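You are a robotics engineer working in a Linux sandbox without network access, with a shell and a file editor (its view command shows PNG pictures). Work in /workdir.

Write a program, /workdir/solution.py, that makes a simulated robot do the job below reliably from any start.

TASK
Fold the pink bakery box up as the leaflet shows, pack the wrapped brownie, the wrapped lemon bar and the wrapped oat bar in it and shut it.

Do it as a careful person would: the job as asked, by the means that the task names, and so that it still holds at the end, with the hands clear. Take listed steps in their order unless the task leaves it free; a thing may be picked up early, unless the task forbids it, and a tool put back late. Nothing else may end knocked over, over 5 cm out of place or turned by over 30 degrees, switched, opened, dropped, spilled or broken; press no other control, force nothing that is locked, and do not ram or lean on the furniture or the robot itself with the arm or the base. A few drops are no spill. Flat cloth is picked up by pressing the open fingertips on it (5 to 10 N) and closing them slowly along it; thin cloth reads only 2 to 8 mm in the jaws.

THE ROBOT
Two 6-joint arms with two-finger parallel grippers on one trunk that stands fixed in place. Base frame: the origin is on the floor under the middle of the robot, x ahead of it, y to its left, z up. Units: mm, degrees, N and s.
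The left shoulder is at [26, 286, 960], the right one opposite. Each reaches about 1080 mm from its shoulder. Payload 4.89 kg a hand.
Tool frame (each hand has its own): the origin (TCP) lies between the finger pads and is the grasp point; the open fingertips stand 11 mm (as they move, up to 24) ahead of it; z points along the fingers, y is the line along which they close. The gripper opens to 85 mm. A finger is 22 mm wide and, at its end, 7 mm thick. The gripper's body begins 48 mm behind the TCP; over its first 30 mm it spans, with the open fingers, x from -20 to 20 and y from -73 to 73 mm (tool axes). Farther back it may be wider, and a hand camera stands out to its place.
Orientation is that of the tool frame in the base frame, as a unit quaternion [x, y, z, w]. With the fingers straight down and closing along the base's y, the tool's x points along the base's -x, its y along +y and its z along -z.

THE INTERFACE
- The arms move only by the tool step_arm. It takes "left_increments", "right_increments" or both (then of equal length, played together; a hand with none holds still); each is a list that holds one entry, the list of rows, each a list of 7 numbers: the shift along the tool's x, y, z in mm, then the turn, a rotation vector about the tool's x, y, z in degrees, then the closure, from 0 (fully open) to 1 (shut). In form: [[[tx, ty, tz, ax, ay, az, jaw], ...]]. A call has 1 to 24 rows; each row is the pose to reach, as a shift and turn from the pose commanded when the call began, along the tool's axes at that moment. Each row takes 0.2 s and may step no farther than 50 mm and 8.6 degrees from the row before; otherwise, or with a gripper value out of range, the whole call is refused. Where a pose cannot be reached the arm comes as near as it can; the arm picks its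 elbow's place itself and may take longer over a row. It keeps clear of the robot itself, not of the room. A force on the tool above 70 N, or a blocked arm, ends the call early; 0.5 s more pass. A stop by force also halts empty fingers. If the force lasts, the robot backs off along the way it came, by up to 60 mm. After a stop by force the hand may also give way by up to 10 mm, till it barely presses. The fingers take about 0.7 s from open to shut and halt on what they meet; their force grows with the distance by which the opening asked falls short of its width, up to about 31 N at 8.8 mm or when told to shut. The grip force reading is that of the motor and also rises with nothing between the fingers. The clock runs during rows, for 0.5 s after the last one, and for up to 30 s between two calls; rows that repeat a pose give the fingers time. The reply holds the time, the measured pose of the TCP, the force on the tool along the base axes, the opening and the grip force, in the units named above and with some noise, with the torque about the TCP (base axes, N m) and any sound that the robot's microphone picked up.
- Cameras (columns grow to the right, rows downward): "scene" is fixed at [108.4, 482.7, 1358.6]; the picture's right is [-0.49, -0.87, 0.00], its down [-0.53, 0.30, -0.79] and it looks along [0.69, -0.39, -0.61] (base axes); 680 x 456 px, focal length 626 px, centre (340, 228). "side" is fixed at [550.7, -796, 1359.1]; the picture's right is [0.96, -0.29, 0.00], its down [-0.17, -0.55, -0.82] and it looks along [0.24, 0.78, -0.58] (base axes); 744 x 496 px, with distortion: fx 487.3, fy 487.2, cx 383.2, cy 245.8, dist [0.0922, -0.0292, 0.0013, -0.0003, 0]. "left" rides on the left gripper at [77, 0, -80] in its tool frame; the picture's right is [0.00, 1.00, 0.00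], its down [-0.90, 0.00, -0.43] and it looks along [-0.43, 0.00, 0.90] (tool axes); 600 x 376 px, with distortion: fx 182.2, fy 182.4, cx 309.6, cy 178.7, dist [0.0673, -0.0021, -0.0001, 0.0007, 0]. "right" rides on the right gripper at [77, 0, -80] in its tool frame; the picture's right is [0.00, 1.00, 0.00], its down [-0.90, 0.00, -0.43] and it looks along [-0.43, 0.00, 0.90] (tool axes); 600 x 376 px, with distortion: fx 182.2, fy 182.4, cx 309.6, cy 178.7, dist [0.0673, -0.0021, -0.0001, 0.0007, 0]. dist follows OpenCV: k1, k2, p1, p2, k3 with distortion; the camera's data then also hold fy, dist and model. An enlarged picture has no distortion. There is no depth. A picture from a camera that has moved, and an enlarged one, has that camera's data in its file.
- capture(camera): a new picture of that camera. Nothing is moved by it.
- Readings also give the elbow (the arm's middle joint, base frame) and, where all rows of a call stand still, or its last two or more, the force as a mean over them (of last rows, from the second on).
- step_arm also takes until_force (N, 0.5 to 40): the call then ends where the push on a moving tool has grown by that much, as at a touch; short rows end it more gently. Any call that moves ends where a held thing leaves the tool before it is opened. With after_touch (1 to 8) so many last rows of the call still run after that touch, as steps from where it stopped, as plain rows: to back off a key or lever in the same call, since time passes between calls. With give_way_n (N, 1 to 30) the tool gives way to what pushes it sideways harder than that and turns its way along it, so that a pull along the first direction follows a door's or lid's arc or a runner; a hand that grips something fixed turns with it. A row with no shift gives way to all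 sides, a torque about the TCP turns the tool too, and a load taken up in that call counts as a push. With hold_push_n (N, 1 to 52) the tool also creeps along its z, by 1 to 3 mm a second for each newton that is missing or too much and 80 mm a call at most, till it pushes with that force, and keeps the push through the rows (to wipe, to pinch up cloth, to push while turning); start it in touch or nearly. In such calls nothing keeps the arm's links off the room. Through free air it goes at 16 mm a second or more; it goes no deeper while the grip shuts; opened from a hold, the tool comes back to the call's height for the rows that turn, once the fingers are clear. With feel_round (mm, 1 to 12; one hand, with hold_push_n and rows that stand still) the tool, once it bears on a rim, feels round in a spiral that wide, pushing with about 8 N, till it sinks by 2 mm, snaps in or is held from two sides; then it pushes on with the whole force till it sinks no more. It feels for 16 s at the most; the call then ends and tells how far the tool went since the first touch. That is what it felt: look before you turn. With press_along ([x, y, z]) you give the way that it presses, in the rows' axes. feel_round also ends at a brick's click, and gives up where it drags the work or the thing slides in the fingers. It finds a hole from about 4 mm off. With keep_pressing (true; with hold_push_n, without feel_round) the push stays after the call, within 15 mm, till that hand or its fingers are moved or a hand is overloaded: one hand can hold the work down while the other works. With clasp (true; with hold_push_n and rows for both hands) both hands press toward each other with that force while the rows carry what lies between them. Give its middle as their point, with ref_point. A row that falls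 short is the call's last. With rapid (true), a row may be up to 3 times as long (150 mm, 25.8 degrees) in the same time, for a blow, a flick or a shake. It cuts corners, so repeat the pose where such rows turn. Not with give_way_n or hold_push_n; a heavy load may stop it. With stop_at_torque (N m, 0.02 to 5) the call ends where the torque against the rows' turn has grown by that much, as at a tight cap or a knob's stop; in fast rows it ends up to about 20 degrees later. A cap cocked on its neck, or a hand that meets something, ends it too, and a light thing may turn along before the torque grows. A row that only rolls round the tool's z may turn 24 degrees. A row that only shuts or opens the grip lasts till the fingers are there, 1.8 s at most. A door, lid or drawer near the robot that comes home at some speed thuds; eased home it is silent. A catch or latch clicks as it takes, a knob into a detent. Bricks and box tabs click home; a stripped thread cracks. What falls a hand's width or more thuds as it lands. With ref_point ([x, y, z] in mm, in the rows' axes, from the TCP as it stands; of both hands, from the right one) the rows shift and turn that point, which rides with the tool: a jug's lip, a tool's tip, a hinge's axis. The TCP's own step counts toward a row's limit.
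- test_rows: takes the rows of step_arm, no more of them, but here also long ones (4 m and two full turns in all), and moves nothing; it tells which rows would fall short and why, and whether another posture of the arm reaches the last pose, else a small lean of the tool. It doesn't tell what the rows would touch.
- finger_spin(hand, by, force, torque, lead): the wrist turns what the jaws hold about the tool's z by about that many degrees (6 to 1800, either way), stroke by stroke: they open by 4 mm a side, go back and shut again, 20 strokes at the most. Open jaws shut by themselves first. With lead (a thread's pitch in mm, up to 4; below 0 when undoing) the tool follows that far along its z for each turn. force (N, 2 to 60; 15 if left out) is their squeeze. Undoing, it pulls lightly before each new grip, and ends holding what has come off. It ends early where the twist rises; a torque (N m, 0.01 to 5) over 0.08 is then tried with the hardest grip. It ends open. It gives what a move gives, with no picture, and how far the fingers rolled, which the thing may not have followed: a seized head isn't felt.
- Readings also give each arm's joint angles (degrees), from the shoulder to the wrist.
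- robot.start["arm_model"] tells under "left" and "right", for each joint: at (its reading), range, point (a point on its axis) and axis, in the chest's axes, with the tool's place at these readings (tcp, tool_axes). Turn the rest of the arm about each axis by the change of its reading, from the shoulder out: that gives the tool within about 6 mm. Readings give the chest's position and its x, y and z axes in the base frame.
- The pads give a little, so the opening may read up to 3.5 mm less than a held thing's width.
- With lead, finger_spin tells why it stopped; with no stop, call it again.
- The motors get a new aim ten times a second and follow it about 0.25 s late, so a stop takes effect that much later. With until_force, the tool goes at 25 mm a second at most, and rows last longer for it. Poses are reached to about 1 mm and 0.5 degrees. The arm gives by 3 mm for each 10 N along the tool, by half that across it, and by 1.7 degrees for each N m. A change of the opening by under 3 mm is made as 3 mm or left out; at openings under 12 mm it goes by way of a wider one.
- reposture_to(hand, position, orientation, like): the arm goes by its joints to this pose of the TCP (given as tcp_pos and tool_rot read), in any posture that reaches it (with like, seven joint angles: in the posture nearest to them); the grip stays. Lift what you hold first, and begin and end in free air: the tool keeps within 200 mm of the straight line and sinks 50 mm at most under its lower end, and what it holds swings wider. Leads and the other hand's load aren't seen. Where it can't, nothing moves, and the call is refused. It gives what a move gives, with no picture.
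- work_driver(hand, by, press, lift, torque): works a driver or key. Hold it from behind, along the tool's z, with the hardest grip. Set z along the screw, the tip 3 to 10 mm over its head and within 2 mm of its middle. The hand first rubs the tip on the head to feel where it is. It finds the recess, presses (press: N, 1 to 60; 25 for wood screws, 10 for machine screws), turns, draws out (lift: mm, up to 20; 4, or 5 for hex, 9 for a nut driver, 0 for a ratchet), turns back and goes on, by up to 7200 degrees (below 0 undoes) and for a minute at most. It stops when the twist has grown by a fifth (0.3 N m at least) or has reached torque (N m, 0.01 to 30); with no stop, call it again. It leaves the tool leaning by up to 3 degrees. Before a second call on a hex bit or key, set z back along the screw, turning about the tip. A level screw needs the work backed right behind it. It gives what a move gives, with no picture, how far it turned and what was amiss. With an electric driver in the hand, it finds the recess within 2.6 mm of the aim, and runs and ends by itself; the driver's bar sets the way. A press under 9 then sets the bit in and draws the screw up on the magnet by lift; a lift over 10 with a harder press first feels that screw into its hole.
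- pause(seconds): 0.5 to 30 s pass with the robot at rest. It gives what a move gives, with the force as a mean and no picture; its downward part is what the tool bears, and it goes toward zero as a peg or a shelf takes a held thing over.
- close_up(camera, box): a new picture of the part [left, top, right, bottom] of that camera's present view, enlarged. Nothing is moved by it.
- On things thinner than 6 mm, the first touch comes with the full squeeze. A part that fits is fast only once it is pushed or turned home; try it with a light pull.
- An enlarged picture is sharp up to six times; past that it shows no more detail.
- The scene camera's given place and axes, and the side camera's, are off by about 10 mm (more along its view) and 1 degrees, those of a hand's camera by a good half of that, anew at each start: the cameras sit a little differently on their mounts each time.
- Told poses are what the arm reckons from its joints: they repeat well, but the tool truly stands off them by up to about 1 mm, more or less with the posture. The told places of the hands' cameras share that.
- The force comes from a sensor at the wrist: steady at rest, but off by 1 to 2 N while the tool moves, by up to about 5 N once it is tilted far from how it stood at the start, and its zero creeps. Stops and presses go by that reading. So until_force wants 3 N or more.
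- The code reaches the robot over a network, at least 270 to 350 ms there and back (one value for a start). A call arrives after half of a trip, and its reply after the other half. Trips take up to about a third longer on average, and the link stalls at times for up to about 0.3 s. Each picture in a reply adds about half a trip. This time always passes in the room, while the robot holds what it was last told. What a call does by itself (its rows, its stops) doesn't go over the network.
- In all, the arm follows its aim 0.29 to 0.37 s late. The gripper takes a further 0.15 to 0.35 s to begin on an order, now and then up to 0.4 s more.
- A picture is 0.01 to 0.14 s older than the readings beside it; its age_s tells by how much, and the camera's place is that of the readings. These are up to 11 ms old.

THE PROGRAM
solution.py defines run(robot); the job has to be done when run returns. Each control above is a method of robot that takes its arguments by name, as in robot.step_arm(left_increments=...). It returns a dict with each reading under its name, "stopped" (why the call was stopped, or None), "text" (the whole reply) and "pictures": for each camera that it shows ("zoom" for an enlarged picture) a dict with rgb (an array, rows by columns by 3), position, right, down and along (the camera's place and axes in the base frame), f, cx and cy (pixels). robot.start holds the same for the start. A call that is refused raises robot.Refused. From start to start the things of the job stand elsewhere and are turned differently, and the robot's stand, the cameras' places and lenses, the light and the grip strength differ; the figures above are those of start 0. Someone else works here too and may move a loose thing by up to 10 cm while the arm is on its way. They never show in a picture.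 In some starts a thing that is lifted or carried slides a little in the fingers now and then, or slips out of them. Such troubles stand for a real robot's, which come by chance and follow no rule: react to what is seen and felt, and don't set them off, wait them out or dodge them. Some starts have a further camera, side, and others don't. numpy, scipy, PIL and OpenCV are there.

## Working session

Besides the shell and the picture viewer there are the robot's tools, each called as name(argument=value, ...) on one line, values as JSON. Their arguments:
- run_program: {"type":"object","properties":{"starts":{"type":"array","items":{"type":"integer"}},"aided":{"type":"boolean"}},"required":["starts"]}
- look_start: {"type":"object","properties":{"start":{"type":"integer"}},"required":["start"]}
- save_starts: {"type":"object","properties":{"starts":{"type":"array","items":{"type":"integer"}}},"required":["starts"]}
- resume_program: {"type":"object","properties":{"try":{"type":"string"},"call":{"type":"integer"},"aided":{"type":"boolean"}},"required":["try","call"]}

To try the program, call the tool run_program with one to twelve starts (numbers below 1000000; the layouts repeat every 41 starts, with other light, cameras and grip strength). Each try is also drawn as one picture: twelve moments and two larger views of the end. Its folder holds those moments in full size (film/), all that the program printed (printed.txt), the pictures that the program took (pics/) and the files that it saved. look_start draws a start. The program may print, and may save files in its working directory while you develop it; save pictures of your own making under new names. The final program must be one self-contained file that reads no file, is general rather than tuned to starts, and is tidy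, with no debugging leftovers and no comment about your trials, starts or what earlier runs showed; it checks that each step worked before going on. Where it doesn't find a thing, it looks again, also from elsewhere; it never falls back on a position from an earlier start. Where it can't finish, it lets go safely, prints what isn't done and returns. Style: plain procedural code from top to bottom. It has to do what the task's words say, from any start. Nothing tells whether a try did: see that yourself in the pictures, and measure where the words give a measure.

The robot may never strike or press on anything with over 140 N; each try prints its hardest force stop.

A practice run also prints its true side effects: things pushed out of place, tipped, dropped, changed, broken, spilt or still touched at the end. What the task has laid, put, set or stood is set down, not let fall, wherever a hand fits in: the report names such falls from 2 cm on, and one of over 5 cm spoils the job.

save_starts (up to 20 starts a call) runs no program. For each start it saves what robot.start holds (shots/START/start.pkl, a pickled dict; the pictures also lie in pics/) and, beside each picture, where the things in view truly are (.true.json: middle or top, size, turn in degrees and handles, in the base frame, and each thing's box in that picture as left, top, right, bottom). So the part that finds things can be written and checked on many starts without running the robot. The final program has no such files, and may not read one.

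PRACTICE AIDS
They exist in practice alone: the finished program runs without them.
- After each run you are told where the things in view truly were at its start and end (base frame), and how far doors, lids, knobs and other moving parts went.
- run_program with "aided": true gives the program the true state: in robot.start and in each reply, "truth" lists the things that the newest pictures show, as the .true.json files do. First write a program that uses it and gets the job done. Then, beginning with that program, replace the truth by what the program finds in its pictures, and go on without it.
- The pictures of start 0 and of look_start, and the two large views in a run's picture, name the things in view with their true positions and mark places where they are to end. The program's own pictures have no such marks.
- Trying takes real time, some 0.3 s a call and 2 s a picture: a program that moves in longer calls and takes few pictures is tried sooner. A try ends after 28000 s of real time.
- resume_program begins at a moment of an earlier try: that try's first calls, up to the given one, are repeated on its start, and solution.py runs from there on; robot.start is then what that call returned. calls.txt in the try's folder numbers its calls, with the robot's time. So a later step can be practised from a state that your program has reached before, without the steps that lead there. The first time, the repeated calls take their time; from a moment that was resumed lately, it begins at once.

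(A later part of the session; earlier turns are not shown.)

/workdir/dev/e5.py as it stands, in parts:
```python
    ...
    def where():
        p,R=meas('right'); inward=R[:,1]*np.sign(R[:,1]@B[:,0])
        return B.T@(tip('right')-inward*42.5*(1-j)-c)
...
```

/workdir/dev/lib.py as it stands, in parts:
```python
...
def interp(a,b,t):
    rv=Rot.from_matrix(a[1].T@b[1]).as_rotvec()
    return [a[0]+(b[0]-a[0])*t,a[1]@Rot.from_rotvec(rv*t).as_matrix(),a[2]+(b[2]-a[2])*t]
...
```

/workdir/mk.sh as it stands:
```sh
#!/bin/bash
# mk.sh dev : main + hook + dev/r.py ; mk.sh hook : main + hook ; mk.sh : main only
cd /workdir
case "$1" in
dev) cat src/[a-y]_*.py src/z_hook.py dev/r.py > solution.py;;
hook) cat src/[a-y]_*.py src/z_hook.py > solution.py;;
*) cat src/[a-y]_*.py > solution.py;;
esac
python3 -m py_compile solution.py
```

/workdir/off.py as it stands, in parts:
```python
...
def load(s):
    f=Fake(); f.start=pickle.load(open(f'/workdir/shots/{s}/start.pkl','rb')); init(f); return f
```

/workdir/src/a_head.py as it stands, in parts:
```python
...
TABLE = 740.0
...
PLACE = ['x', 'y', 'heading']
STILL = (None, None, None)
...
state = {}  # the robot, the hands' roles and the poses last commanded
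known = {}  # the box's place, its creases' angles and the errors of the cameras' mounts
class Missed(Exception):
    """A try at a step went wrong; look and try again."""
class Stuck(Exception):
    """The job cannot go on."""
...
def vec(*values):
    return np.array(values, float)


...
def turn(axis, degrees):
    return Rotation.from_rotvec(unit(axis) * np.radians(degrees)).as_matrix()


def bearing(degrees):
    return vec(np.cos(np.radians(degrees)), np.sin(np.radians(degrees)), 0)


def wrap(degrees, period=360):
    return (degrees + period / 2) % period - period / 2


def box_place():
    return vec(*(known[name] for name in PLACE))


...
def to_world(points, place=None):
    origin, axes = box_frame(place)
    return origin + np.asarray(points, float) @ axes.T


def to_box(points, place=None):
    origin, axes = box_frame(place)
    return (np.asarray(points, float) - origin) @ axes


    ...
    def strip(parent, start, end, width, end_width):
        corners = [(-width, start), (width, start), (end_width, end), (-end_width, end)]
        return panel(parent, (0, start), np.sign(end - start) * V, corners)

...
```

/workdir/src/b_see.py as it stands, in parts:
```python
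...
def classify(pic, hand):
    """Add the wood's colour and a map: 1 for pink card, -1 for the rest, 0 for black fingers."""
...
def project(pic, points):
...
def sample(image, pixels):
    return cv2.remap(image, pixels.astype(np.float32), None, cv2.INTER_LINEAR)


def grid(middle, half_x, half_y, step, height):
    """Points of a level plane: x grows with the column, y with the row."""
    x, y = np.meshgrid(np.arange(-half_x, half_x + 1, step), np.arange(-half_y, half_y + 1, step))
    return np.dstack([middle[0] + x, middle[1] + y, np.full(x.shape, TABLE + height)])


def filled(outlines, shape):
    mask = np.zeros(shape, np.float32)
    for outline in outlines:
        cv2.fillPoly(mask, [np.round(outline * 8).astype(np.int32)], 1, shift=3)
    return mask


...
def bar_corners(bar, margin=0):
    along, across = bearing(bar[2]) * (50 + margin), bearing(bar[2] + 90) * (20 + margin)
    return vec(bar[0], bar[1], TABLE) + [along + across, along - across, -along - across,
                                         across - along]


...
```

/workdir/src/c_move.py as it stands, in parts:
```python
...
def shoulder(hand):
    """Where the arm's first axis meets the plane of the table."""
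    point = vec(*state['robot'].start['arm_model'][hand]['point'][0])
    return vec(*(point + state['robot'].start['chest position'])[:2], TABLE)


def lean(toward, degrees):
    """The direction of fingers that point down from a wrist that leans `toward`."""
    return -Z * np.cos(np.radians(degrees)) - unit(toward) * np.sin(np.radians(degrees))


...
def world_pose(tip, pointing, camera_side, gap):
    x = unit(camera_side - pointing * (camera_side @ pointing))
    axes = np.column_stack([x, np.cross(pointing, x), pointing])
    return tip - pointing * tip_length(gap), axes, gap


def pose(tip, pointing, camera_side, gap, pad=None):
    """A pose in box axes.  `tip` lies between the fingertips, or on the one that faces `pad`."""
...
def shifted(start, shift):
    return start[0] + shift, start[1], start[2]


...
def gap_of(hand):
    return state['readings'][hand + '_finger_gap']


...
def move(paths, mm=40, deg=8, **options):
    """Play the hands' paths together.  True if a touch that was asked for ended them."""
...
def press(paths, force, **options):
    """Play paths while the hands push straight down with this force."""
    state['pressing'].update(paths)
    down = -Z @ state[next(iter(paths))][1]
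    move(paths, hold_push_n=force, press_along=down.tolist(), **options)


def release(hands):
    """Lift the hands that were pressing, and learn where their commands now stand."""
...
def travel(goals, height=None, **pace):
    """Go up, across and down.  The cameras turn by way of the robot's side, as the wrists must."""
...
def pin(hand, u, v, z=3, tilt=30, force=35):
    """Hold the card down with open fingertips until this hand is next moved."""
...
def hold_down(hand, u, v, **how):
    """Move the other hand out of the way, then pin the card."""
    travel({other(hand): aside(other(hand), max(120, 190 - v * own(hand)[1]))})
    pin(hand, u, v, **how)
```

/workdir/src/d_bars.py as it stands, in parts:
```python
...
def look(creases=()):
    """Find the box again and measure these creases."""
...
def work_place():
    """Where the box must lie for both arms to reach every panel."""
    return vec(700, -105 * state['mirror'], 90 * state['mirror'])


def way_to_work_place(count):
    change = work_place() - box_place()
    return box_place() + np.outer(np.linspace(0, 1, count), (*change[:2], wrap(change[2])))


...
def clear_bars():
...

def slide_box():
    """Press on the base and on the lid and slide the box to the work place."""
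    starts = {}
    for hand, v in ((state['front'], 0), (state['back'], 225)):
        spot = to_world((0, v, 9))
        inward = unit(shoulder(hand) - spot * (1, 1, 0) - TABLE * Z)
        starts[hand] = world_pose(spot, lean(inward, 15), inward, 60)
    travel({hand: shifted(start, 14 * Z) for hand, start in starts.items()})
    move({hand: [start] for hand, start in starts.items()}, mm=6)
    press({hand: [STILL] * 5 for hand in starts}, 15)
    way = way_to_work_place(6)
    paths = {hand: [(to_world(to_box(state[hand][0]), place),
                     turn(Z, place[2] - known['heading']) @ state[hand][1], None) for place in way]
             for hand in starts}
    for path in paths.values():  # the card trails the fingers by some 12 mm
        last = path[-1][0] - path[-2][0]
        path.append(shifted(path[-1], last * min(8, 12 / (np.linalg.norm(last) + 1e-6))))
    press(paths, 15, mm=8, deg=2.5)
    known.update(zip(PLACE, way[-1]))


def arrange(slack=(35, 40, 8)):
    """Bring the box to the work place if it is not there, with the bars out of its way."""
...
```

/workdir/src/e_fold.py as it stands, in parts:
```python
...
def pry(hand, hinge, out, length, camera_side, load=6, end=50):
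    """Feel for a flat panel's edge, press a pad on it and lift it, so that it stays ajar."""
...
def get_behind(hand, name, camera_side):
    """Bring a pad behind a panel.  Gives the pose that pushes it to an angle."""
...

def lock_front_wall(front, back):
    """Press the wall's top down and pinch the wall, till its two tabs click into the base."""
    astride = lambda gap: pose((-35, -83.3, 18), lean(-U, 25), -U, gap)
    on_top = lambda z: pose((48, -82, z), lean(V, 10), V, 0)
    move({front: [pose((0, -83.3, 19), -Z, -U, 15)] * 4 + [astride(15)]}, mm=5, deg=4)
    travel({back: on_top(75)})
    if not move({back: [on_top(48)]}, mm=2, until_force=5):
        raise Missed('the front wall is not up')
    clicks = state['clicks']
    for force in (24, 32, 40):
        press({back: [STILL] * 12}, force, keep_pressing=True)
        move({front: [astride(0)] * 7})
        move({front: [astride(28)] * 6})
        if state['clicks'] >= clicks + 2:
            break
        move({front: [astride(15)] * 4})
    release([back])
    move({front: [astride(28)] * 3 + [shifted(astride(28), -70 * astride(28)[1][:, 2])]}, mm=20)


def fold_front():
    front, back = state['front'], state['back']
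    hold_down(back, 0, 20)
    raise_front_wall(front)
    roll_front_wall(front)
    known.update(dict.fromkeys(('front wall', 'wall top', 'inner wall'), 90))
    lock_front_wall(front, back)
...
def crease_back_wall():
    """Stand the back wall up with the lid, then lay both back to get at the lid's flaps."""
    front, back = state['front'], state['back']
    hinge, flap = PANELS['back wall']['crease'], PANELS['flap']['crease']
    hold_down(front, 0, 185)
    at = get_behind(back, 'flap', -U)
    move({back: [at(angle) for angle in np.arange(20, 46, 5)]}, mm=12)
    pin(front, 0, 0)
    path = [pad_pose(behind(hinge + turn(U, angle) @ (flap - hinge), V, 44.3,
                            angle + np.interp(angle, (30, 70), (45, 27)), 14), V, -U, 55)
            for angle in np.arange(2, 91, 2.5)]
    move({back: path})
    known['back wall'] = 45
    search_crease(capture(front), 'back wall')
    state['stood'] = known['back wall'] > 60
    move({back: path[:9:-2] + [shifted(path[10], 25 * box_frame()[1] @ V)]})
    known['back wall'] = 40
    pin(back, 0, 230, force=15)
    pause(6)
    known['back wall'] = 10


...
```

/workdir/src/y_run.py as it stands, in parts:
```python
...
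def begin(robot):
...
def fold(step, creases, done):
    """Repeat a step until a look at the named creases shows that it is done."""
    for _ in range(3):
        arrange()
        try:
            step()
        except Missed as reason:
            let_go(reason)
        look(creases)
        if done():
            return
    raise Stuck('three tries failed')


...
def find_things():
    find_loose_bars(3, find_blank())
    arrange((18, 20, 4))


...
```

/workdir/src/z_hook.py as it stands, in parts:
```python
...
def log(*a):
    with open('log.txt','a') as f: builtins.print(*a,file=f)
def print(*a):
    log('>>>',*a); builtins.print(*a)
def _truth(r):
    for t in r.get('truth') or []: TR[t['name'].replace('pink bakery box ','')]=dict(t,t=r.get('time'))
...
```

View /tmp/m.png

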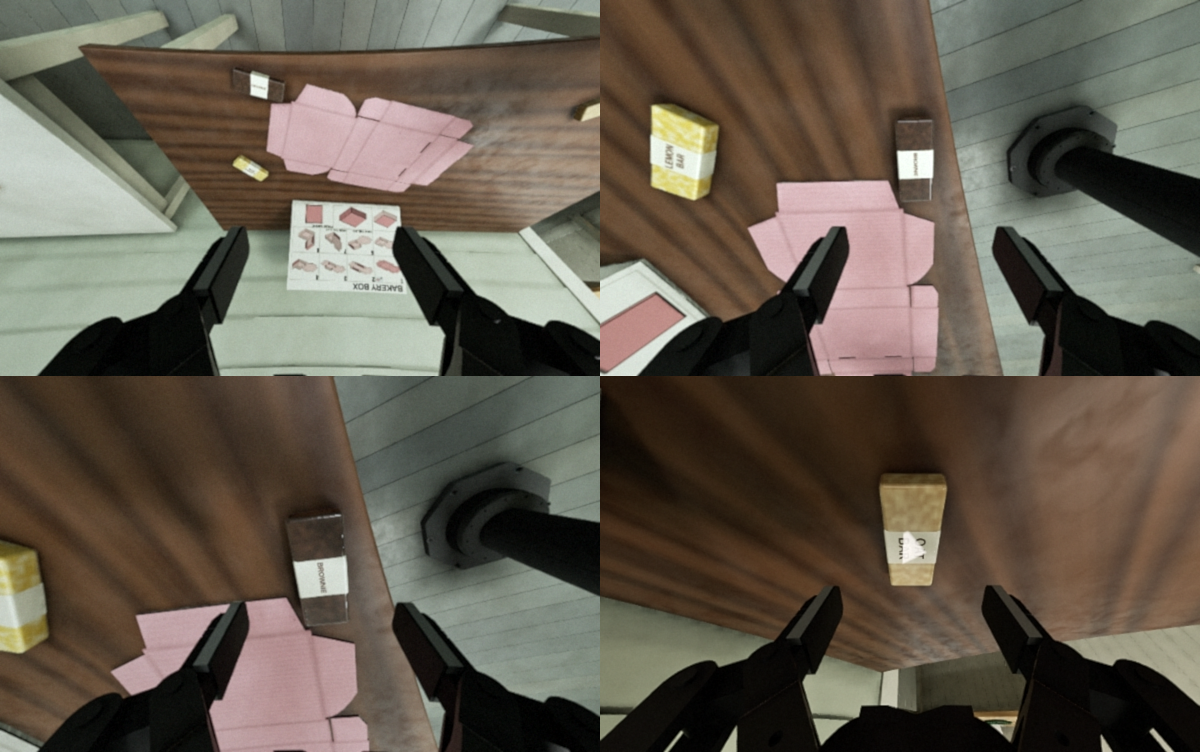

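```bash
cd /workdir && cat > tb.py <<'E'
import pickle,glob,numpy as np,time,sys
from multiprocessing import Pool
exec(''.join(open(f).read() for f in sorted(glob.glob('src/[a-y]_*.py'))))
if len(sys.argv)>2: exec(open(sys.argv[2]).read())
def one(f):
    p,hand,kn,mir,truth,w=pickle.load(open(f,'rb')); known.update(kn); state['mirror']=mir
    if not truth or 'holds_bar' in w or 'look' in w or 'calibrate' in w or 'crease_back_wall' in w: return
    T=[vec(*t['centre'][:2],t['yaw']) for t in truth if t['name'].startswith('wrapped') and t['centre'][2]<750.5]
    if not T: return
    pic=classify(p,hand)
    if p['position'][2]>1150:
        side=1 if hand=='left' else -1; s=find_bars(pic,(820, side * 340), 300, 350); want=[t for t in T if t[1]*side>0]; kind='survey'
    elif 'pick_up' in w or 'hover_over' in w or 'run' in w and p['position'][2]>870:
        b=min(T,key=lambda t:np.linalg.norm(t[:2]-p['position'][:2])); s=find_bars(pic,b,130,130); want=[b]; kind='high' if p['position'][2]>930 else 'low'
    else: return
    miss=[t for t in want if not any(np.linalg.norm((x-t)[:2])<20 for x in s)]
    false=[x for x in s if not any(np.linalg.norm((x-t)[:2])<20 for t in T)]
    errs=[(np.linalg.norm((x-t)[:2]),abs(wrap(x[2]-t[2],180))) for t in want for x in s if np.linalg.norm((x-t)[:2])<20]
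    return f[5:-4],kind,miss,false,errs
if __name__=='__main__':
    R=[r for r in Pool(8).map(one,sorted(glob.glob(sys.argv[1]+'/c*.pkl'))) if r]
    for kind in ('survey','high','low'):
        rr=[r for r in R if r[1]==kind]; E=np.array([e for r in rr for e in r[4]])
        if not len(E): continue
        print(kind,len(rr),'pos 50/95/max',np.percentile(E[:,0],[50,95,100]).round(1),'ang',np.percentile(E[:,1],[50,95,100]).round(1))
        print('  miss',[r[0] for r in rr if r[2]][:14],sum(len(r[2]) for r in rr)); print('  false',[(r[0],np.round(r[3][0]).tolist()) for r in rr if r[3]][:8],sum(len(r[3]) for r in rr))
        print('  bad',[(r[0],np.round(e,1).tolist()) for r in rr for e in r[4] if e[0]>(10 if kind=='survey' else 4) or e[1]>(8 if kind=='survey' else 4)][:8])
E
nproc; time python3 tb.py 'runs/02[5-9]_*'
cat > /tmp/v1.py <<'E'
def match_bar(shade, white, step):
    """The best place of a bar in a square of the top view: score, shift in x and y, heading."""
    half, best = 56 // step, (-np.inf,)
    size = (2 * half + 1, 2 * half + 1)
    slopes = np.stack(np.gradient(shade, step, axis=(1, 0)), -1)
    for heading in range(0, 180, 2):
        corners = bar_corners((0, 0, heading))[:, :2] / step + half
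        scores = []
        for k, (a, b) in enumerate(zip(corners, np.roll(corners, -1, 0))):
            line = cv2.line(np.zeros(size, np.float32), *np.round([a * 8, b * 8]).astype(int), 1, shift=3)
            edge = np.minimum(1, np.linalg.norm(slopes @ bearing(heading + 90 * (k % 2))[:2], axis=2) / CLIP)
            scores.append(cv2.matchTemplate(edge.astype(np.float32), line / line.sum(), cv2.TM_CCORR))
        scores = (scores[0] + scores[2]) / 6 + (scores[1] + scores[3]) / 3
        _, score, _, spot = cv2.minMaxLoc(scores)
        best = max(best, (score, *((np.array(spot) - len(scores) // 2) * step), heading))
    return best
CLIP=0.12; LIM=0.6
def find_bars(pic, middle, half_x, half_y):
    step, edge = 2, 38
    plane = grid(middle, half_x + step * edge, half_y + step * edge, step, 17)
    pixels = project(pic, plane)
    colour, pink = sample(pic['smooth'], pixels), sample(pic['pink'], pixels)
    shade = np.log((colour + 8) / (pic['wood'] + 8))
    wood = (pink < 0) & (shade[..., 2] - shade[..., 0] < 0.42)
    ground = np.where(wood[..., None], colour, pic['wood']).astype(np.uint8)
    lift = np.log((colour + 8) / (cv2.medianBlur(ground, 75) + 8.0))
    bright = ((pink < 0) & (lift[..., 1] > 0.35)).astype(np.uint8)
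    bright = cv2.morphologyEx(bright, cv2.MORPH_OPEN, np.ones((5, 5)))
    _, _, stats, middles = cv2.connectedComponentsWithStats(bright)
    bars = []
    for area, (col, row) in zip(stats[1:, 4] * step ** 2, middles[1:].round().astype(int)):
        inside = edge <= row < len(plane) - edge and edge <= col < plane.shape[1] - edge
        if inside and 600 < area < 9000:
            near = np.s_[row - edge:row + edge + 1, col - edge:col + edge + 1]
            s=shade[near]; s=np.dstack([s[...,1],2*(s[...,2]-s[...,0])])
            score, dx, dy, heading = match_bar(s, None, step)
            bar = vec(plane[row, col, 0] + dx, plane[row, col, 1] + dy, heading)
            inner, outer = (filled([(bar_corners(bar, margin) - plane[0, 0])[:, :2] / step],
                                   wood.shape) for margin in (10, 26))
            ring = outer > inner
            hidden, foreign = (pink == 0)[ring].mean(), ((pink < 0) & ~wood)[ring].mean()
            if DBG: print(np.round(bar),round(score,2),round(hidden,2),round(foreign,2),area)
            if score > LIM and hidden < 0.35 and foreign < 0.45:
                bars.append(bar)
    return bars
DBG=False
E
sed 's/LIM=0.6/LIM=0.3/' /tmp/v1.py > /tmp/v2.py; time python3 tb.py 'runs/02[5-9]_*' /tmp/v2.py
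```

```text
2
survey 72 pos 50/95/max [ 7.8 18.4 19.2] ang [ 2.  14.7 28. ]
  miss ['025_start31/c02', '025_start35/c02', '026_start35/c02', '027_start35/c02', '028_start14/c02', '028_start3/c02', '029_start14/c02', '029_start31/c02', '029_start35/c02', '029_start9/c02'] 10
  false [('025_start31/c02', [888.0, -188.0, 82.0]), ('025_start35/c02', [844.0, -398.0, 98.0]), ('026_start35/c02', [844.0, -398.0, 98.0]), ('027_start35/c02', [844.0, -398.0, 98.0]), ('028_start14/c02', [960.0, -380.0, 98.0]), ('028_start3/c02', [924.0, -334.0, 98.0]), ('029_start14/c02', [960.0, -380.0, 98.0]), ('029_start31/c02', [888.0, -188.0, 82.0])] 10
  bad [('025_start12/c02', [19.2, 19.0]), ('025_start31/c02', [15.0, 3.0]), ('025_start35/c02', [14.4, 1.0]), ('025_start35/c07', [7.2, 14.0]), ('025_start35/c08', [12.2, 2.0]), ('025_start35/c10', [8.5, 14.0]), ('025_start35/c11', [10.6, 1.0]), ('025_start35/c13', [8.5, 14.0])]
high 60 pos 50/95/max [ 4.5  7.2 10.8] ang [1. 7. 7.]
  miss ['029_start9/c17'] 1
  false [] 0
  bad [('025_start12/c04', [4.5, 1.0]), ('025_start12/c05', [4.5, 3.0]), ('025_start31/c04', [7.2, 1.0]), ('025_start31/c05', [10.8, 1.0]), ('025_start35/c04', [6.0, 0.0]), ('025_start35/c05', [7.2, 1.0]), ('025_start35/c06', [5.7, 1.0]), ('025_start35/c09', [6.0, 0.0])]
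low 71 pos 50/95/max [4.  7.  8.2] ang [ 1.  10.6 34. ]
  miss ['027_start3/c04', '027_start3/c05', '027_start3/c06', '027_start3/c09', '027_start3/c10', '027_start3/c11', '027_start3/c14', '027_start3/c15', '027_start3/c16', '027_start35/c04', '027_start35/c05', '027_start35/c06', '027_start35/c07', '027_start35/c14'] 38
  false [('027_start3/c04', [778.0, -408.0, 108.0]), ('027_start3/c05', [776.0, -410.0, 108.0]), ('027_start3/c06', [774.0, -408.0, 108.0]), ('027_start3/c09', [761.0, -427.0, 68.0]), ('027_start3/c10', [749.0, -423.0, 100.0]), ('027_start3/c11', [751.0, -423.0, 100.0]), ('029_start0/c10', [793.0, -403.0, 144.0])] 7
  bad [('025_start7/c05', [8.0, 0.0]), ('027_start3/c07', [6.0, 1.0]), ('027_start3/c17', [4.5, 0.0]), ('027_start35/c09', [6.3, 2.0]), ('027_start35/c10', [6.3, 2.0]), ('027_start35/c11', [6.3, 2.0]), ('027_start35/c12', [6.3, 2.0]), ('027_start4/c07', [4.5, 3.0])]
survey 72 pos 50/95/max [ 6.1 14.8 17.2] ang [1. 2. 6.]
  miss [] 0
  false [('025_start7/c01', [612.0, 398.0, 90.0]), ('028_start14/c01', [562.0, 88.0, 90.0]), ('028_start7/c01', [612.0, 398.0, 90.0]), ('029_start14/c01', [562.0, 88.0, 90.0]), ('029_start7/c01', [616.0, 398.0, 90.0])] 5
  bad [('025_start31/c02', [15.0, 1.0]), ('025_start31/c02', [17.2, 1.0]), ('025_start35/c02', [12.8, 1.0]), ('025_start35/c02', [14.4, 2.0]), ('025_start7/c01', [10.2, 0.0]), ('026_start3/c02', [10.8, 2.0]), ('026_start35/c02', [12.8, 1.0]), ('026_start35/c02', [14.4, 2.0])]
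high 60 pos 50/95/max [2.  8.2 8.2] ang [1. 2. 2.]
  miss [] 0
  false [('025_start12/c03', [580.0, 329.0, 90.0]), ('025_start31/c05', [912.0, -269.0, 166.0]), ('025_start35/c03', [747.0, 121.0, 136.0]), ('025_start35/c04', [728.0, -472.0, 124.0]), ('025_start35/c09', [724.0, -465.0, 130.0]), ('025_start35/c12', [727.0, -470.0, 144.0]), ('027_start3/c08', [788.0, -322.0, 96.0]), ('027_start35/c13', [753.0, 115.0, 110.0])] 10
  bad [('025_start12/c04', [4.5, 1.0]), ('025_start31/c04', [6.3, 1.0]), ('025_start31/c05', [8.2, 1.0]), ('025_start35/c04', [6.3, 0.0]), ('025_start35/c05', [5.7, 1.0]), ('025_start35/c06', [5.7, 1.0]), ('025_start35/c09', [8.2, 0.0]), ('025_start35/c12', [6.3, 1.0])]
low 71 pos 50/95/max [2.  7.8 8.9] ang [1. 1. 1.]
  miss ['027_start3/c04', '027_start3/c05', '027_start3/c06', '027_start3/c14', '027_start3/c15', '027_start3/c16', '027_start35/c04', '027_start35/c05', '027_start35/c06', '027_start35/c14', '027_start35/c15', '027_start35/c16', '027_start4/c04', '027_start4/c05'] 22
  false [('027_start3/c04', [790.0, -398.0, 84.0]), ('027_start3/c05', [790.0, -398.0, 84.0]), ('027_start3/c06', [790.0, -406.0, 120.0]), ('027_start3/c09', [783.0, -327.0, 104.0]), ('027_start3/c11', [827.0, -389.0, 62.0]), ('027_start3/c12', [848.0, -386.0, 26.0]), ('027_start35/c09', [779.0, -386.0, 24.0]), ('027_start35/c10', [783.0, -394.0, 32.0])] 22
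  bad [('025_start7/c05', [6.3, 0.0]), ('027_start3/c09', [4.5, 1.0]), ('027_start3/c11', [4.5, 1.0]), ('027_start3/c17', [4.5, 0.0]), ('027_start35/c07', [8.2, 0.0]), ('027_start35/c09', [7.2, 0.0]), ('027_start35/c10', [7.2, 0.0]), ('027_start35/c11', [7.2, 0.0])]
real	0m13.936s
user	0m25.742s
sys	0m1.123s

real	0m52.894s
user	1m43.495s
sys	0m0.676s
```

```bash
cd /workdir && cat > /tmp/sc.py <<'E'
import pickle,glob,numpy as np,sys
exec(''.join(open(f).read() for f in sorted(glob.glob('src/[a-y]_*.py'))))
s=open('/tmp/v1.py').read().replace("if DBG: print(np.round(bar),round(score,2),round(hidden,2),round(foreign,2),area)","C.append((bar,score,hidden,foreign,area,bright[near][edge+dy//2-7:edge+dy//2+8,edge+dx//2-7:edge+dx//2+8].mean()))")
exec(s); CLIP=float(sys.argv[1])
tr=[];fa=[]
for f in sorted(glob.glob('runs/02[5689]_*/c*.pkl')):
    p,hand,kn,mir,truth,w=pickle.load(open(f,'rb')); known.update(kn); state['mirror']=mir
    if not truth or 'holds_bar' in w or 'look' in w or 'calibrate' in w or 'crease_back_wall' in w: continue
    T=[vec(*t['centre'][:2],t['yaw']) for t in truth if t['name'].startswith('wrapped') and t['centre'][2]<750.5]
    if not T: continue
    pic=classify(p,hand); C=[]
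    if p['position'][2]>1150: find_bars(pic,(820, (1 if hand=='left' else -1) * 340), 300, 350); k='S'
    elif 'pick_up' in w or 'hover_over' in w:
        b=min(T,key=lambda t:np.linalg.norm(t[:2]-p['position'][:2])); find_bars(pic,b,130,130); k='H'
    else: continue
    for c in C: (tr if any(np.linalg.norm((c[0]-t)[:2])<20 for t in T) else fa).append((round(c[1],2),round(c[2],2),round(c[3],2),int(c[4]),round(c[5],2),k+f[5:-4]))
print(len(tr),len(fa))
print('true low score',[tuple(map(str,t)) for t in sorted(tr)[:6]]); print('true foreign',[' '.join(map(str,t)) for t in sorted(tr,key=lambda t:-t[2])[:3]]); print('true hidden',[' '.join(map(str,t)) for t in sorted(tr,key=lambda t:-t[1])[:2]]); print('true band',[' '.join(map(str,t)) for t in sorted(tr,key=lambda t:t[4])[:4]])
print('false',[' '.join(map(str,t)) for t in sorted([f for f in fa if f[1]<0.35 and f[2]<0.6])[::-1][:8]])
E
(python3 /tmp/sc.py 0.12 & python3 /tmp/sc.py 0.06 > /tmp/o2; wait; cat /tmp/o2) | sed "s/', '/ | /g"
```

```text
187 128
true low score [('0.47 | 0.0 | 0.0 | 6532 | 1.0 | S029_start9/c02'), ('0.53 | 0.0 | 0.0 | 6228 | 1.0 | S029_start9/c32'), ('0.53 | 0.0 | 0.0 | 6256 | 1.0 | S029_start9/c40'), ('0.54 | 0.0 | 0.0 | 6172 | 1.0 | S029_start9/c24'), ('0.54 | 0.0 | 0.0 | 6204 | 1.0 | S029_start9/c16'), ('0.55 | 0.0 | 0.0 | 2108 | 1.0 | S026_start1/c02')]
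true foreign ['0.79 0.07 0.21 3200 1.0 H029_start31/c10 | 0.79 0.0 0.16 1504 1.0 H029_start9/c30 | 0.77 0.0 0.15 1492 1.0 H029_start9/c20']
true hidden ['0.69 0.39 0.01 3332 1.0 H029_start0/c10 | 0.97 0.19 0.0 5488 1.0 H029_start0/c09']
true band ['0.88 0.0 0.0 1452 0.98 H025_start12/c04 | 0.83 0.0 0.0 1424 0.98 H025_start7/c04 | 0.97 0.0 0.0 3860 0.98 H029_start14/c10 | 0.87 0.0 0.0 1504 0.99 H025_start35/c06']
false ['0.61 0.23 0.02 1968 0.68 H025_start31/c05 | 0.59 0.22 0.04 1320 0.36 H029_start31/c13 | 0.52 0.19 0.28 8852 1.0 H029_start12/c10 | 0.5 0.27 0.32 728 0.31 H025_start12/c03 | 0.43 0.2 0.39 3388 0.37 S029_start14/c01 | 0.43 0.2 0.39 3388 0.37 S028_start14/c01 | 0.43 0.0 0.45 1232 0.47 S028_start7/c01 | 0.43 0.0 0.45 1232 0.47 S025_start7/c01']
188 127
true low score [('0.69 | 0.14 | 0.0 | 1320 | 0.03 | H029_start31/c13'), ('0.71 | 0.05 | 0.07 | 1968 | 0.16 | H025_start31/c05'), ('0.8 | 0.0 | 0.0 | 1916 | 1.0 | S029_start9/c02'), ('0.81 | 0.0 | 0.0 | 2108 | 1.0 | S026_start1/c02'), ('0.81 | 0.0 | 0.0 | 6532 | 1.0 | S029_start9/c02'), ('0.85 | 0.0 | 0.0 | 1812 | 1.0 | S029_start9/c32')]
true foreign ['0.91 0.07 0.21 3200 1.0 H029_start31/c10 | 0.93 0.0 0.17 1476 1.0 H029_start9/c10 | 0.92 0.0 0.17 1492 1.0 H029_start9/c20']
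true hidden ['0.99 0.19 0.0 5488 1.0 H029_start0/c09 | 0.69 0.14 0.0 1320 0.03 H029_start31/c13']
true band ['0.69 0.14 0.0 1320 0.03 H029_start31/c13 | 0.71 0.05 0.07 1968 0.16 H025_start31/c05 | 0.97 0.0 0.0 1452 0.98 H025_start12/c04 | 0.93 0.0 0.0 1424 0.98 H025_start7/c04']
false ['0.74 0.21 0.02 3332 0.99 H029_start0/c10 | 0.65 0.27 0.33 728 0.24 H025_start12/c03 | 0.61 0.18 0.29 8852 1.0 H029_start12/c10 | 0.61 0.13 0.03 860 0.42 H028_start3/c33 | 0.57 0.14 0.0 3892 1.0 H029_start35/c14 | 0.54 0.2 0.39 3388 0.37 S029_start14/c01 | 0.54 0.2 0.39 3388 0.37 S028_start14/c01 | 0.51 0.11 0.18 816 0.36 H025_start35/c04']
```

```bash
cd /workdir && head -c 1500 dev/r.py; ls runs/029_start24/st*.pkl runs/029_start7/st*.pkl runs/029_start9/st*.pkl; python3 - <<'E'
import pickle
k,s=pickle.load(open('/workdir/runs/028_start3/st119.pkl','rb')); print(s.keys())
st=pickle.load(open('/workdir/shots/3/start.pkl','rb')); print(st.keys()); print(st['arm_model']['left']['point'][0], st['chest position'])
E
```

```text
def run(robot):
    begin(robot); state['w']=200; _truth(robot.start)
    pics=find_blank()
    bx=TR['pink bakery box']['centre'][0]
    k=int(round(bx))%3
    names=sorted(n for n in TR if n.startswith('wrapped'))
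    for i,n in enumerate(names):
        g=(39,38.4,37.8)[(k+i)%3]
        get=lambda: vec(*TR[n]['centre'][:2],TR[n]['yaw'])
        b=get()
        if needed_tilt(b): continue
        hand=hand_for(b); place,tool,_=bar_grip(b,0)
        travel({hand:(place+100*Z,tool,64),other(hand):aside(other(hand),400)})
        capture(hand); b=get(); place,tool,_=bar_grip(b,0); place=place+3*Z
        move({hand:[(place+60*Z,tool,64),(place,tool,64)]},mm=15)
        o=[]
        rd=lambda: (gap_of(hand),state['readings'][hand+'_grasp_force'],state['readings'][hand+'_contact_force'][2])
        for rep in range(3):
            move({hand:[(place,tool,48)]*3+[(place,tool,g+3.2)]*4+[(place,tool,g)]*5}); a=rd()
            move({hand:[(place-1*Z,tool,g),(place-2*Z,tool,g)]+[(place-3*Z,tool,g)]*4}); c=rd()
            move({hand:[(place+35*Z,tool,g)]*3},mm=8); capture(hand); up=TR[n]['centre'][2]-749
            o.append((a,c[2],up))
            move({hand:[(place,tool,g)]*2+[(place,tool,48)]*4},mm=8)
        move({hand:[(place+35*Z,tool,48)]*4},mm=15); capture(hand)
        print(n[8:],g,o)
runs/029_start24/st102.pkl
runs/029_start24/st143.pkl
runs/029_start24/st183.pkl
runs/029_start24/st60.pkl
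runs/029_start7/st115.pkl
runs/029_start7/st156.pkl
runs/029_start7/st195.pkl
runs/029_start7/st241.pkl
runs/029_start7/st73.pkl
runs/029_start9/st143.pkl
runs/029_start9/st185.pkl
runs/029_start9/st226.pkl
runs/029_start9/st268.pkl
runs/029_start9/st305.pkl
dict_keys(['mirror', 'clicks', 'carrying', 'pressing', 'left', 'right', 'back', 'front', 'bars'])
dict_keys(['stopped', 'text', 'time', 'left_tcp_pos', 'left_tool_rot', 'left_contact_force', 'left_torque', 'left_finger_gap', 'left_grasp_force', 'left_joint angles', 'left_elbow', 'right_tcp_pos', 'right_tool_rot', 'right_contact_force', 'right_torque', 'right_finger_gap', 'right_grasp_force', 'right_joint angles', 'right_elbow', 'chest position', 'chest axes', 'pictures', 'arm_model'])
[60.0, 420.0, 0.0] [-0.1, 0.1, 959.9]
```

```bash
cd /workdir && cat > ed.py <<'E'
def sub(f,a,b):
    f='/workdir/src/'+{'a':'a_head','b':'b_see','c':'c_move','d':'d_bars','e':'e_fold','f':'f_pack','y':'y_run','z':'z_hook'}[f]+'.py'
    s=open(f).read(); assert s.count(a)==1,(f,a,s.count(a)); open(f,'w').write(s.replace(a,b))
def fun(f,name,new):
    """replace a top-level function"""
    import re
    f='/workdir/src/'+{'a':'a_head','b':'b_see','c':'c_move','d':'d_bars','e':'e_fold','f':'f_pack','y':'y_run','z':'z_hook'}[f]+'.py'
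    s=open(f).read(); i=s.index(f'\ndef {name}(')+1; j=s.index('\n\n\n',i)
    open(f,'w').write(s[:i]+new.strip('\n')+s[j:] if new else s[:i]+s[j+3:])
E
cat > mkr.py <<'E'
# mkr.py try call 'code'  -> dev/r.py
import pickle,sys,numpy as np
tr,call,code=sys.argv[1:4]
k,s=pickle.load(open(f'runs/{tr}/st{call}.pkl','rb'))
st=pickle.load(open('shots/3/start.pkl','rb'))
body='\n'.join('    '+l for l in code.split('\n'))
open('dev/r.py','w').write(f'''
def run(robot):
    robot.start.setdefault('arm_model',{st['arm_model']!r})
    begin(robot); _truth(robot.start)
    k,s=pickle.loads({pickle.dumps((k,s))!r})
    known.update(k); state.update(s)
{body}
''')
E
python3 - <<'E'
from ed import *
fun('b','match_bar','''
def match_bar(shade, bright, step):
    """The outline that lies best on edges and round a bright band: score, x, y, heading."""
    half, best = 56 // step, (-np.inf,)
    size = (2 * half + 1, 2 * half + 1)
    slopes = np.stack(np.gradient(shade, step, axis=(1, 0)), -1)
    band = cv2.circle(np.zeros(size, np.float32), (half, half), 14 // step, 1, -1)
    on_band = cv2.matchTemplate(bright.astype(np.float32), band / band.sum(), cv2.TM_CCORR)
    for heading in range(0, 180, 2):
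        corners = np.round(8 * (bar_corners((0, 0, heading))[:, :2] / step + half)).astype(int)
        scores = 0
        for k, weight in enumerate((1 / 6, 1 / 3) * 2):
            line = cv2.line(np.zeros(size, np.float32), corners[k], corners[k - 3], 1, shift=3)
            edges = np.linalg.norm(slopes @ bearing(heading + 90 * k)[:2], axis=2) / 0.06
            scores += weight * on_band * cv2.matchTemplate(
                np.tanh(edges).astype(np.float32), line / line.sum(), cv2.TM_CCORR)
        _, score, _, spot = cv2.minMaxLoc(scores)
        best = max(best, (score, *((np.array(spot) - len(scores) // 2) * step), heading))
    return best
''')
fun('b','find_bars','''
def find_bars(pic, middle, half_x, half_y):
    """The bars (x, y, heading) that lie flat: bright patches with a bar's outline round them."""
    step, edge = 2, 38
    plane = grid(middle, half_x + step * edge, half_y + step * edge, step, 17)
    pixels = project(pic, plane)
    colour, pink = sample(pic['smooth'], pixels), sample(pic['pink'], pixels)
    red, green, blue = np.moveaxis(np.log((colour + 8) / (pic['wood'] + 8)), 2, 0)
    shade, wood = np.dstack([green, 2 * (blue - red)]), (pink < 0) & (blue - red < 0.42)
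    ground = cv2.medianBlur(np.where(wood, colour[..., 1], pic['wood'][1]).astype(np.uint8), 75)
    bright = (pink < 0) & (colour[..., 1] + 8 > 1.42 * (ground + 8.0))
    bright = cv2.morphologyEx(bright.astype(np.uint8), cv2.MORPH_OPEN, np.ones((5, 5)))
    bright = cv2.morphologyEx(bright, cv2.MORPH_CLOSE, np.ones((5, 5)))
    _, _, stats, middles = cv2.connectedComponentsWithStats(bright)
    bars = []
    for area, (col, row) in zip(stats[1:, 4] * step ** 2, middles[1:].round().astype(int)):
        inside = edge <= row < len(plane) - edge and edge <= col < plane.shape[1] - edge
        if inside and 700 < area < 9000:
            near = np.s_[row - edge:row + edge + 1, col - edge:col + edge + 1]
            score, dx, dy, heading = match_bar(shade[near], bright[near], step)
            bar = vec(plane[row, col, 0] + dx, plane[row, col, 1] + dy, heading)
            inner, outer = (filled([(bar_corners(bar, margin) - plane[0, 0])[:, :2] / step],
                                   wood.shape) for margin in (10, 26))
            ring = outer > inner
            hidden, foreign = (pink == 0)[ring].mean(), ((pink < 0) & ~wood)[ring].mean()
            if score > 0.62 and hidden < 0.35 and foreign < 0.35:
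                bars.append(bar)
    return bars
''')
fun('d','slide_box','''
def slide_box():
    """Press on both ends of the card and slide it to the work place."""
    starts = {}
    for hand, v in ((state['front'], 0 if known['wall top'] else -140), (state['back'], 255)):
        spot = to_world((0, v, 9))
        inward = shoulder(hand) - spot * (1, 1, 0) - TABLE * Z
        tilt = np.interp(np.linalg.norm(inward), (880, 980), (12, 28))
        starts[hand] = world_pose(spot, lean(inward, tilt), inward, 50)
    travel({hand: shifted(start, 14 * Z) for hand, start in starts.items()})
    move({hand: [start] for hand, start in starts.items()}, mm=6)
    press({hand: [STILL] * 5 for hand in starts}, 15)
    way = way_to_work_place(6)
    paths = {hand: [(to_world(to_box(state[hand][0]), place),
                     turn(Z, place[2] - known['heading']) @ state[hand][1], None) for place in way]
             for hand in starts}
    for path in paths.values():  # the card trails the fingers by some 12 mm
        last = path[-1][0] - path[-2][0]
        path.append(shifted(path[-1], last * min(8, 12 / (np.linalg.norm(last) + 1e-6))))
    press(paths, 15, mm=8, deg=2.5)
    known.update(zip(PLACE, way[-1]))
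''')
sub('d',"(state['back'], 255)","(state['back'], 290 if not known['flap'] else 240)")
fun('d','arrange','''
def arrange(slack):
    """Bring the box to within this share of its leeway from the work place, bars out of its way."""
    for attempt in range(8):
        clear_bars()
        off = np.abs(wrap(box_place() - work_place(), vec(1e4, 1e4, 360))) / (35, 40, 8)
        if off.max() < (slack if attempt < 3 else 1):
            return
        slide_box()
        look()
    raise Stuck('the box could not be slid within reach of both arms')
''')
sub('y',"arrange((18, 20, 4))","arrange(0.5)")
sub('y',"        arrange()\n","        if not known['lid'] and known['flap'] < 35:\n            arrange(1)\n")
sub('f',"            arrange()\n","")
fun('e','lock_front_wall','''
def lock_front_wall(front, back):
    """Pinch the wall flat and press its top down, till its two tabs click into the base."""
    astride = lambda gap, z=18: pose((-35, -83.3, z), lean(-U, 25), -U, gap)
    on_top = lambda z: pose((48, -82, z), lean(V, 10), V, 0)
    for _ in range(4):
        move({front: [pose((0, -83.3, 19), -Z, -U, 15)] * 6}, mm=5)
        if gap_of(front) < 18:
            break
    move({front: [astride(15)]}, mm=5, deg=4)
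    travel({back: on_top(70)})
    clicks = state['clicks']
    for force in (42, 48, 48):
        if not move({back: [on_top(48)]}, mm=2, until_force=5):
            raise Missed('the front wall is not up')
        press({back: [STILL] * 8}, 22, keep_pressing=True)
        move({front: [astride(0)] * 7})
        press({back: [STILL] * 8}, force, keep_pressing=True)
        move({front: [astride(0, 11)] * 3}, mm=1.5)
        move({front: [astride(17, 14)] * 7})
        release([back])
        if state['clicks'] >= clicks + 2:
            break
        move({front: [astride(15)] * 4, back: [on_top(66)]})
    move({front: [astride(28)] * 3 + [shifted(astride(28), -70 * astride(28)[1][:, 2])]}, mm=20)
''')
sub('e','''    hold_down(front, 0, 185)
    at = get_behind(back, 'flap', -U)
    move({back: [at(angle) for angle in np.arange(20, 46, 5)]}, mm=12)
    pin(front, 0, 0)
''','''    if known['flap'] < 13:
        hold_down(front, 0, 185)
        pry(back, flap, V, 44.3, -U)
        known['flap'] = 18
    pin(front, 0, 0)
    at = get_behind(back, 'flap', -U)
    move({back: [at(angle) for angle in np.arange(20, 46, 5)]}, mm=12)
''')
E
python3 tb.py 'runs/02[5689]_*' | cut -c1-420; python3 mock.py | head -1
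python3 mkr.py 029_start24 143 "fold_front(); look(['front wall'])
crease_back_wall(); look(['back wall','flap'])" && ./mk.sh dev
```

```text
survey 66 pos 50/95/max [ 5.8 14.  15. ] ang [1. 2. 2.]
  miss [] 0
  false [] 0
  bad [('025_start31/c02', [15.0, 1.0]), ('025_start31/c02', [14.4, 1.0]), ('025_start35/c02', [12.8, 1.0]), ('025_start35/c02', [12.8, 0.0]), ('025_start7/c01', [12.2, 0.0]), ('026_start35/c02', [12.8, 1.0]), ('026_start35/c02', [12.8, 0.0]), ('028_start14/c02', [14.0, 1.0])]
high 51 pos 50/95/max [2.  8.2 8.9] ang [1. 2. 2.]
  miss [] 0
  false [] 0
  bad [('025_start12/c04', [4.5, 1.0]), ('025_start31/c04', [6.3, 1.0]), ('025_start31/c05', [8.2, 1.0]), ('025_start35/c04', [6.3, 0.0]), ('025_start35/c05', [5.7, 1.0]), ('025_start35/c06', [5.7, 1.0]), ('025_start35/c09', [8.2, 0.0]), ('025_start35/c12', [6.3, 1.0])]
low 35 pos 50/95/max [0.  3.2 6.3] ang [0.  1.1 2. ]
  miss ['029_start24/c11', '029_start24/c17', '029_start9/c10', '029_start9/c12', '029_start9/c14', '029_start9/c18', '029_start9/c20', '029_start9/c22', '029_start9/c26', '029_start9/c28', '029_start9/c30', '029_start9/c34', '029_start9/c36', '029_start9/c38'] 16
  false [('029_start0/c10', [805.0, -407.0, 32.0]), ('029_start24/c17', [976.0, 337.0, 56.0])] 2
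  bad [('025_start7/c05', [6.3, 0.0])]
fold_sides 112 35; fold_ears 119 33; fold_front 124 47; crease_back_wall 78 26; fold_wings 100 30; fold_flap 48 16; <lambda> 39 15; spread_bars 15 4; shut_lid 66 19; 
```

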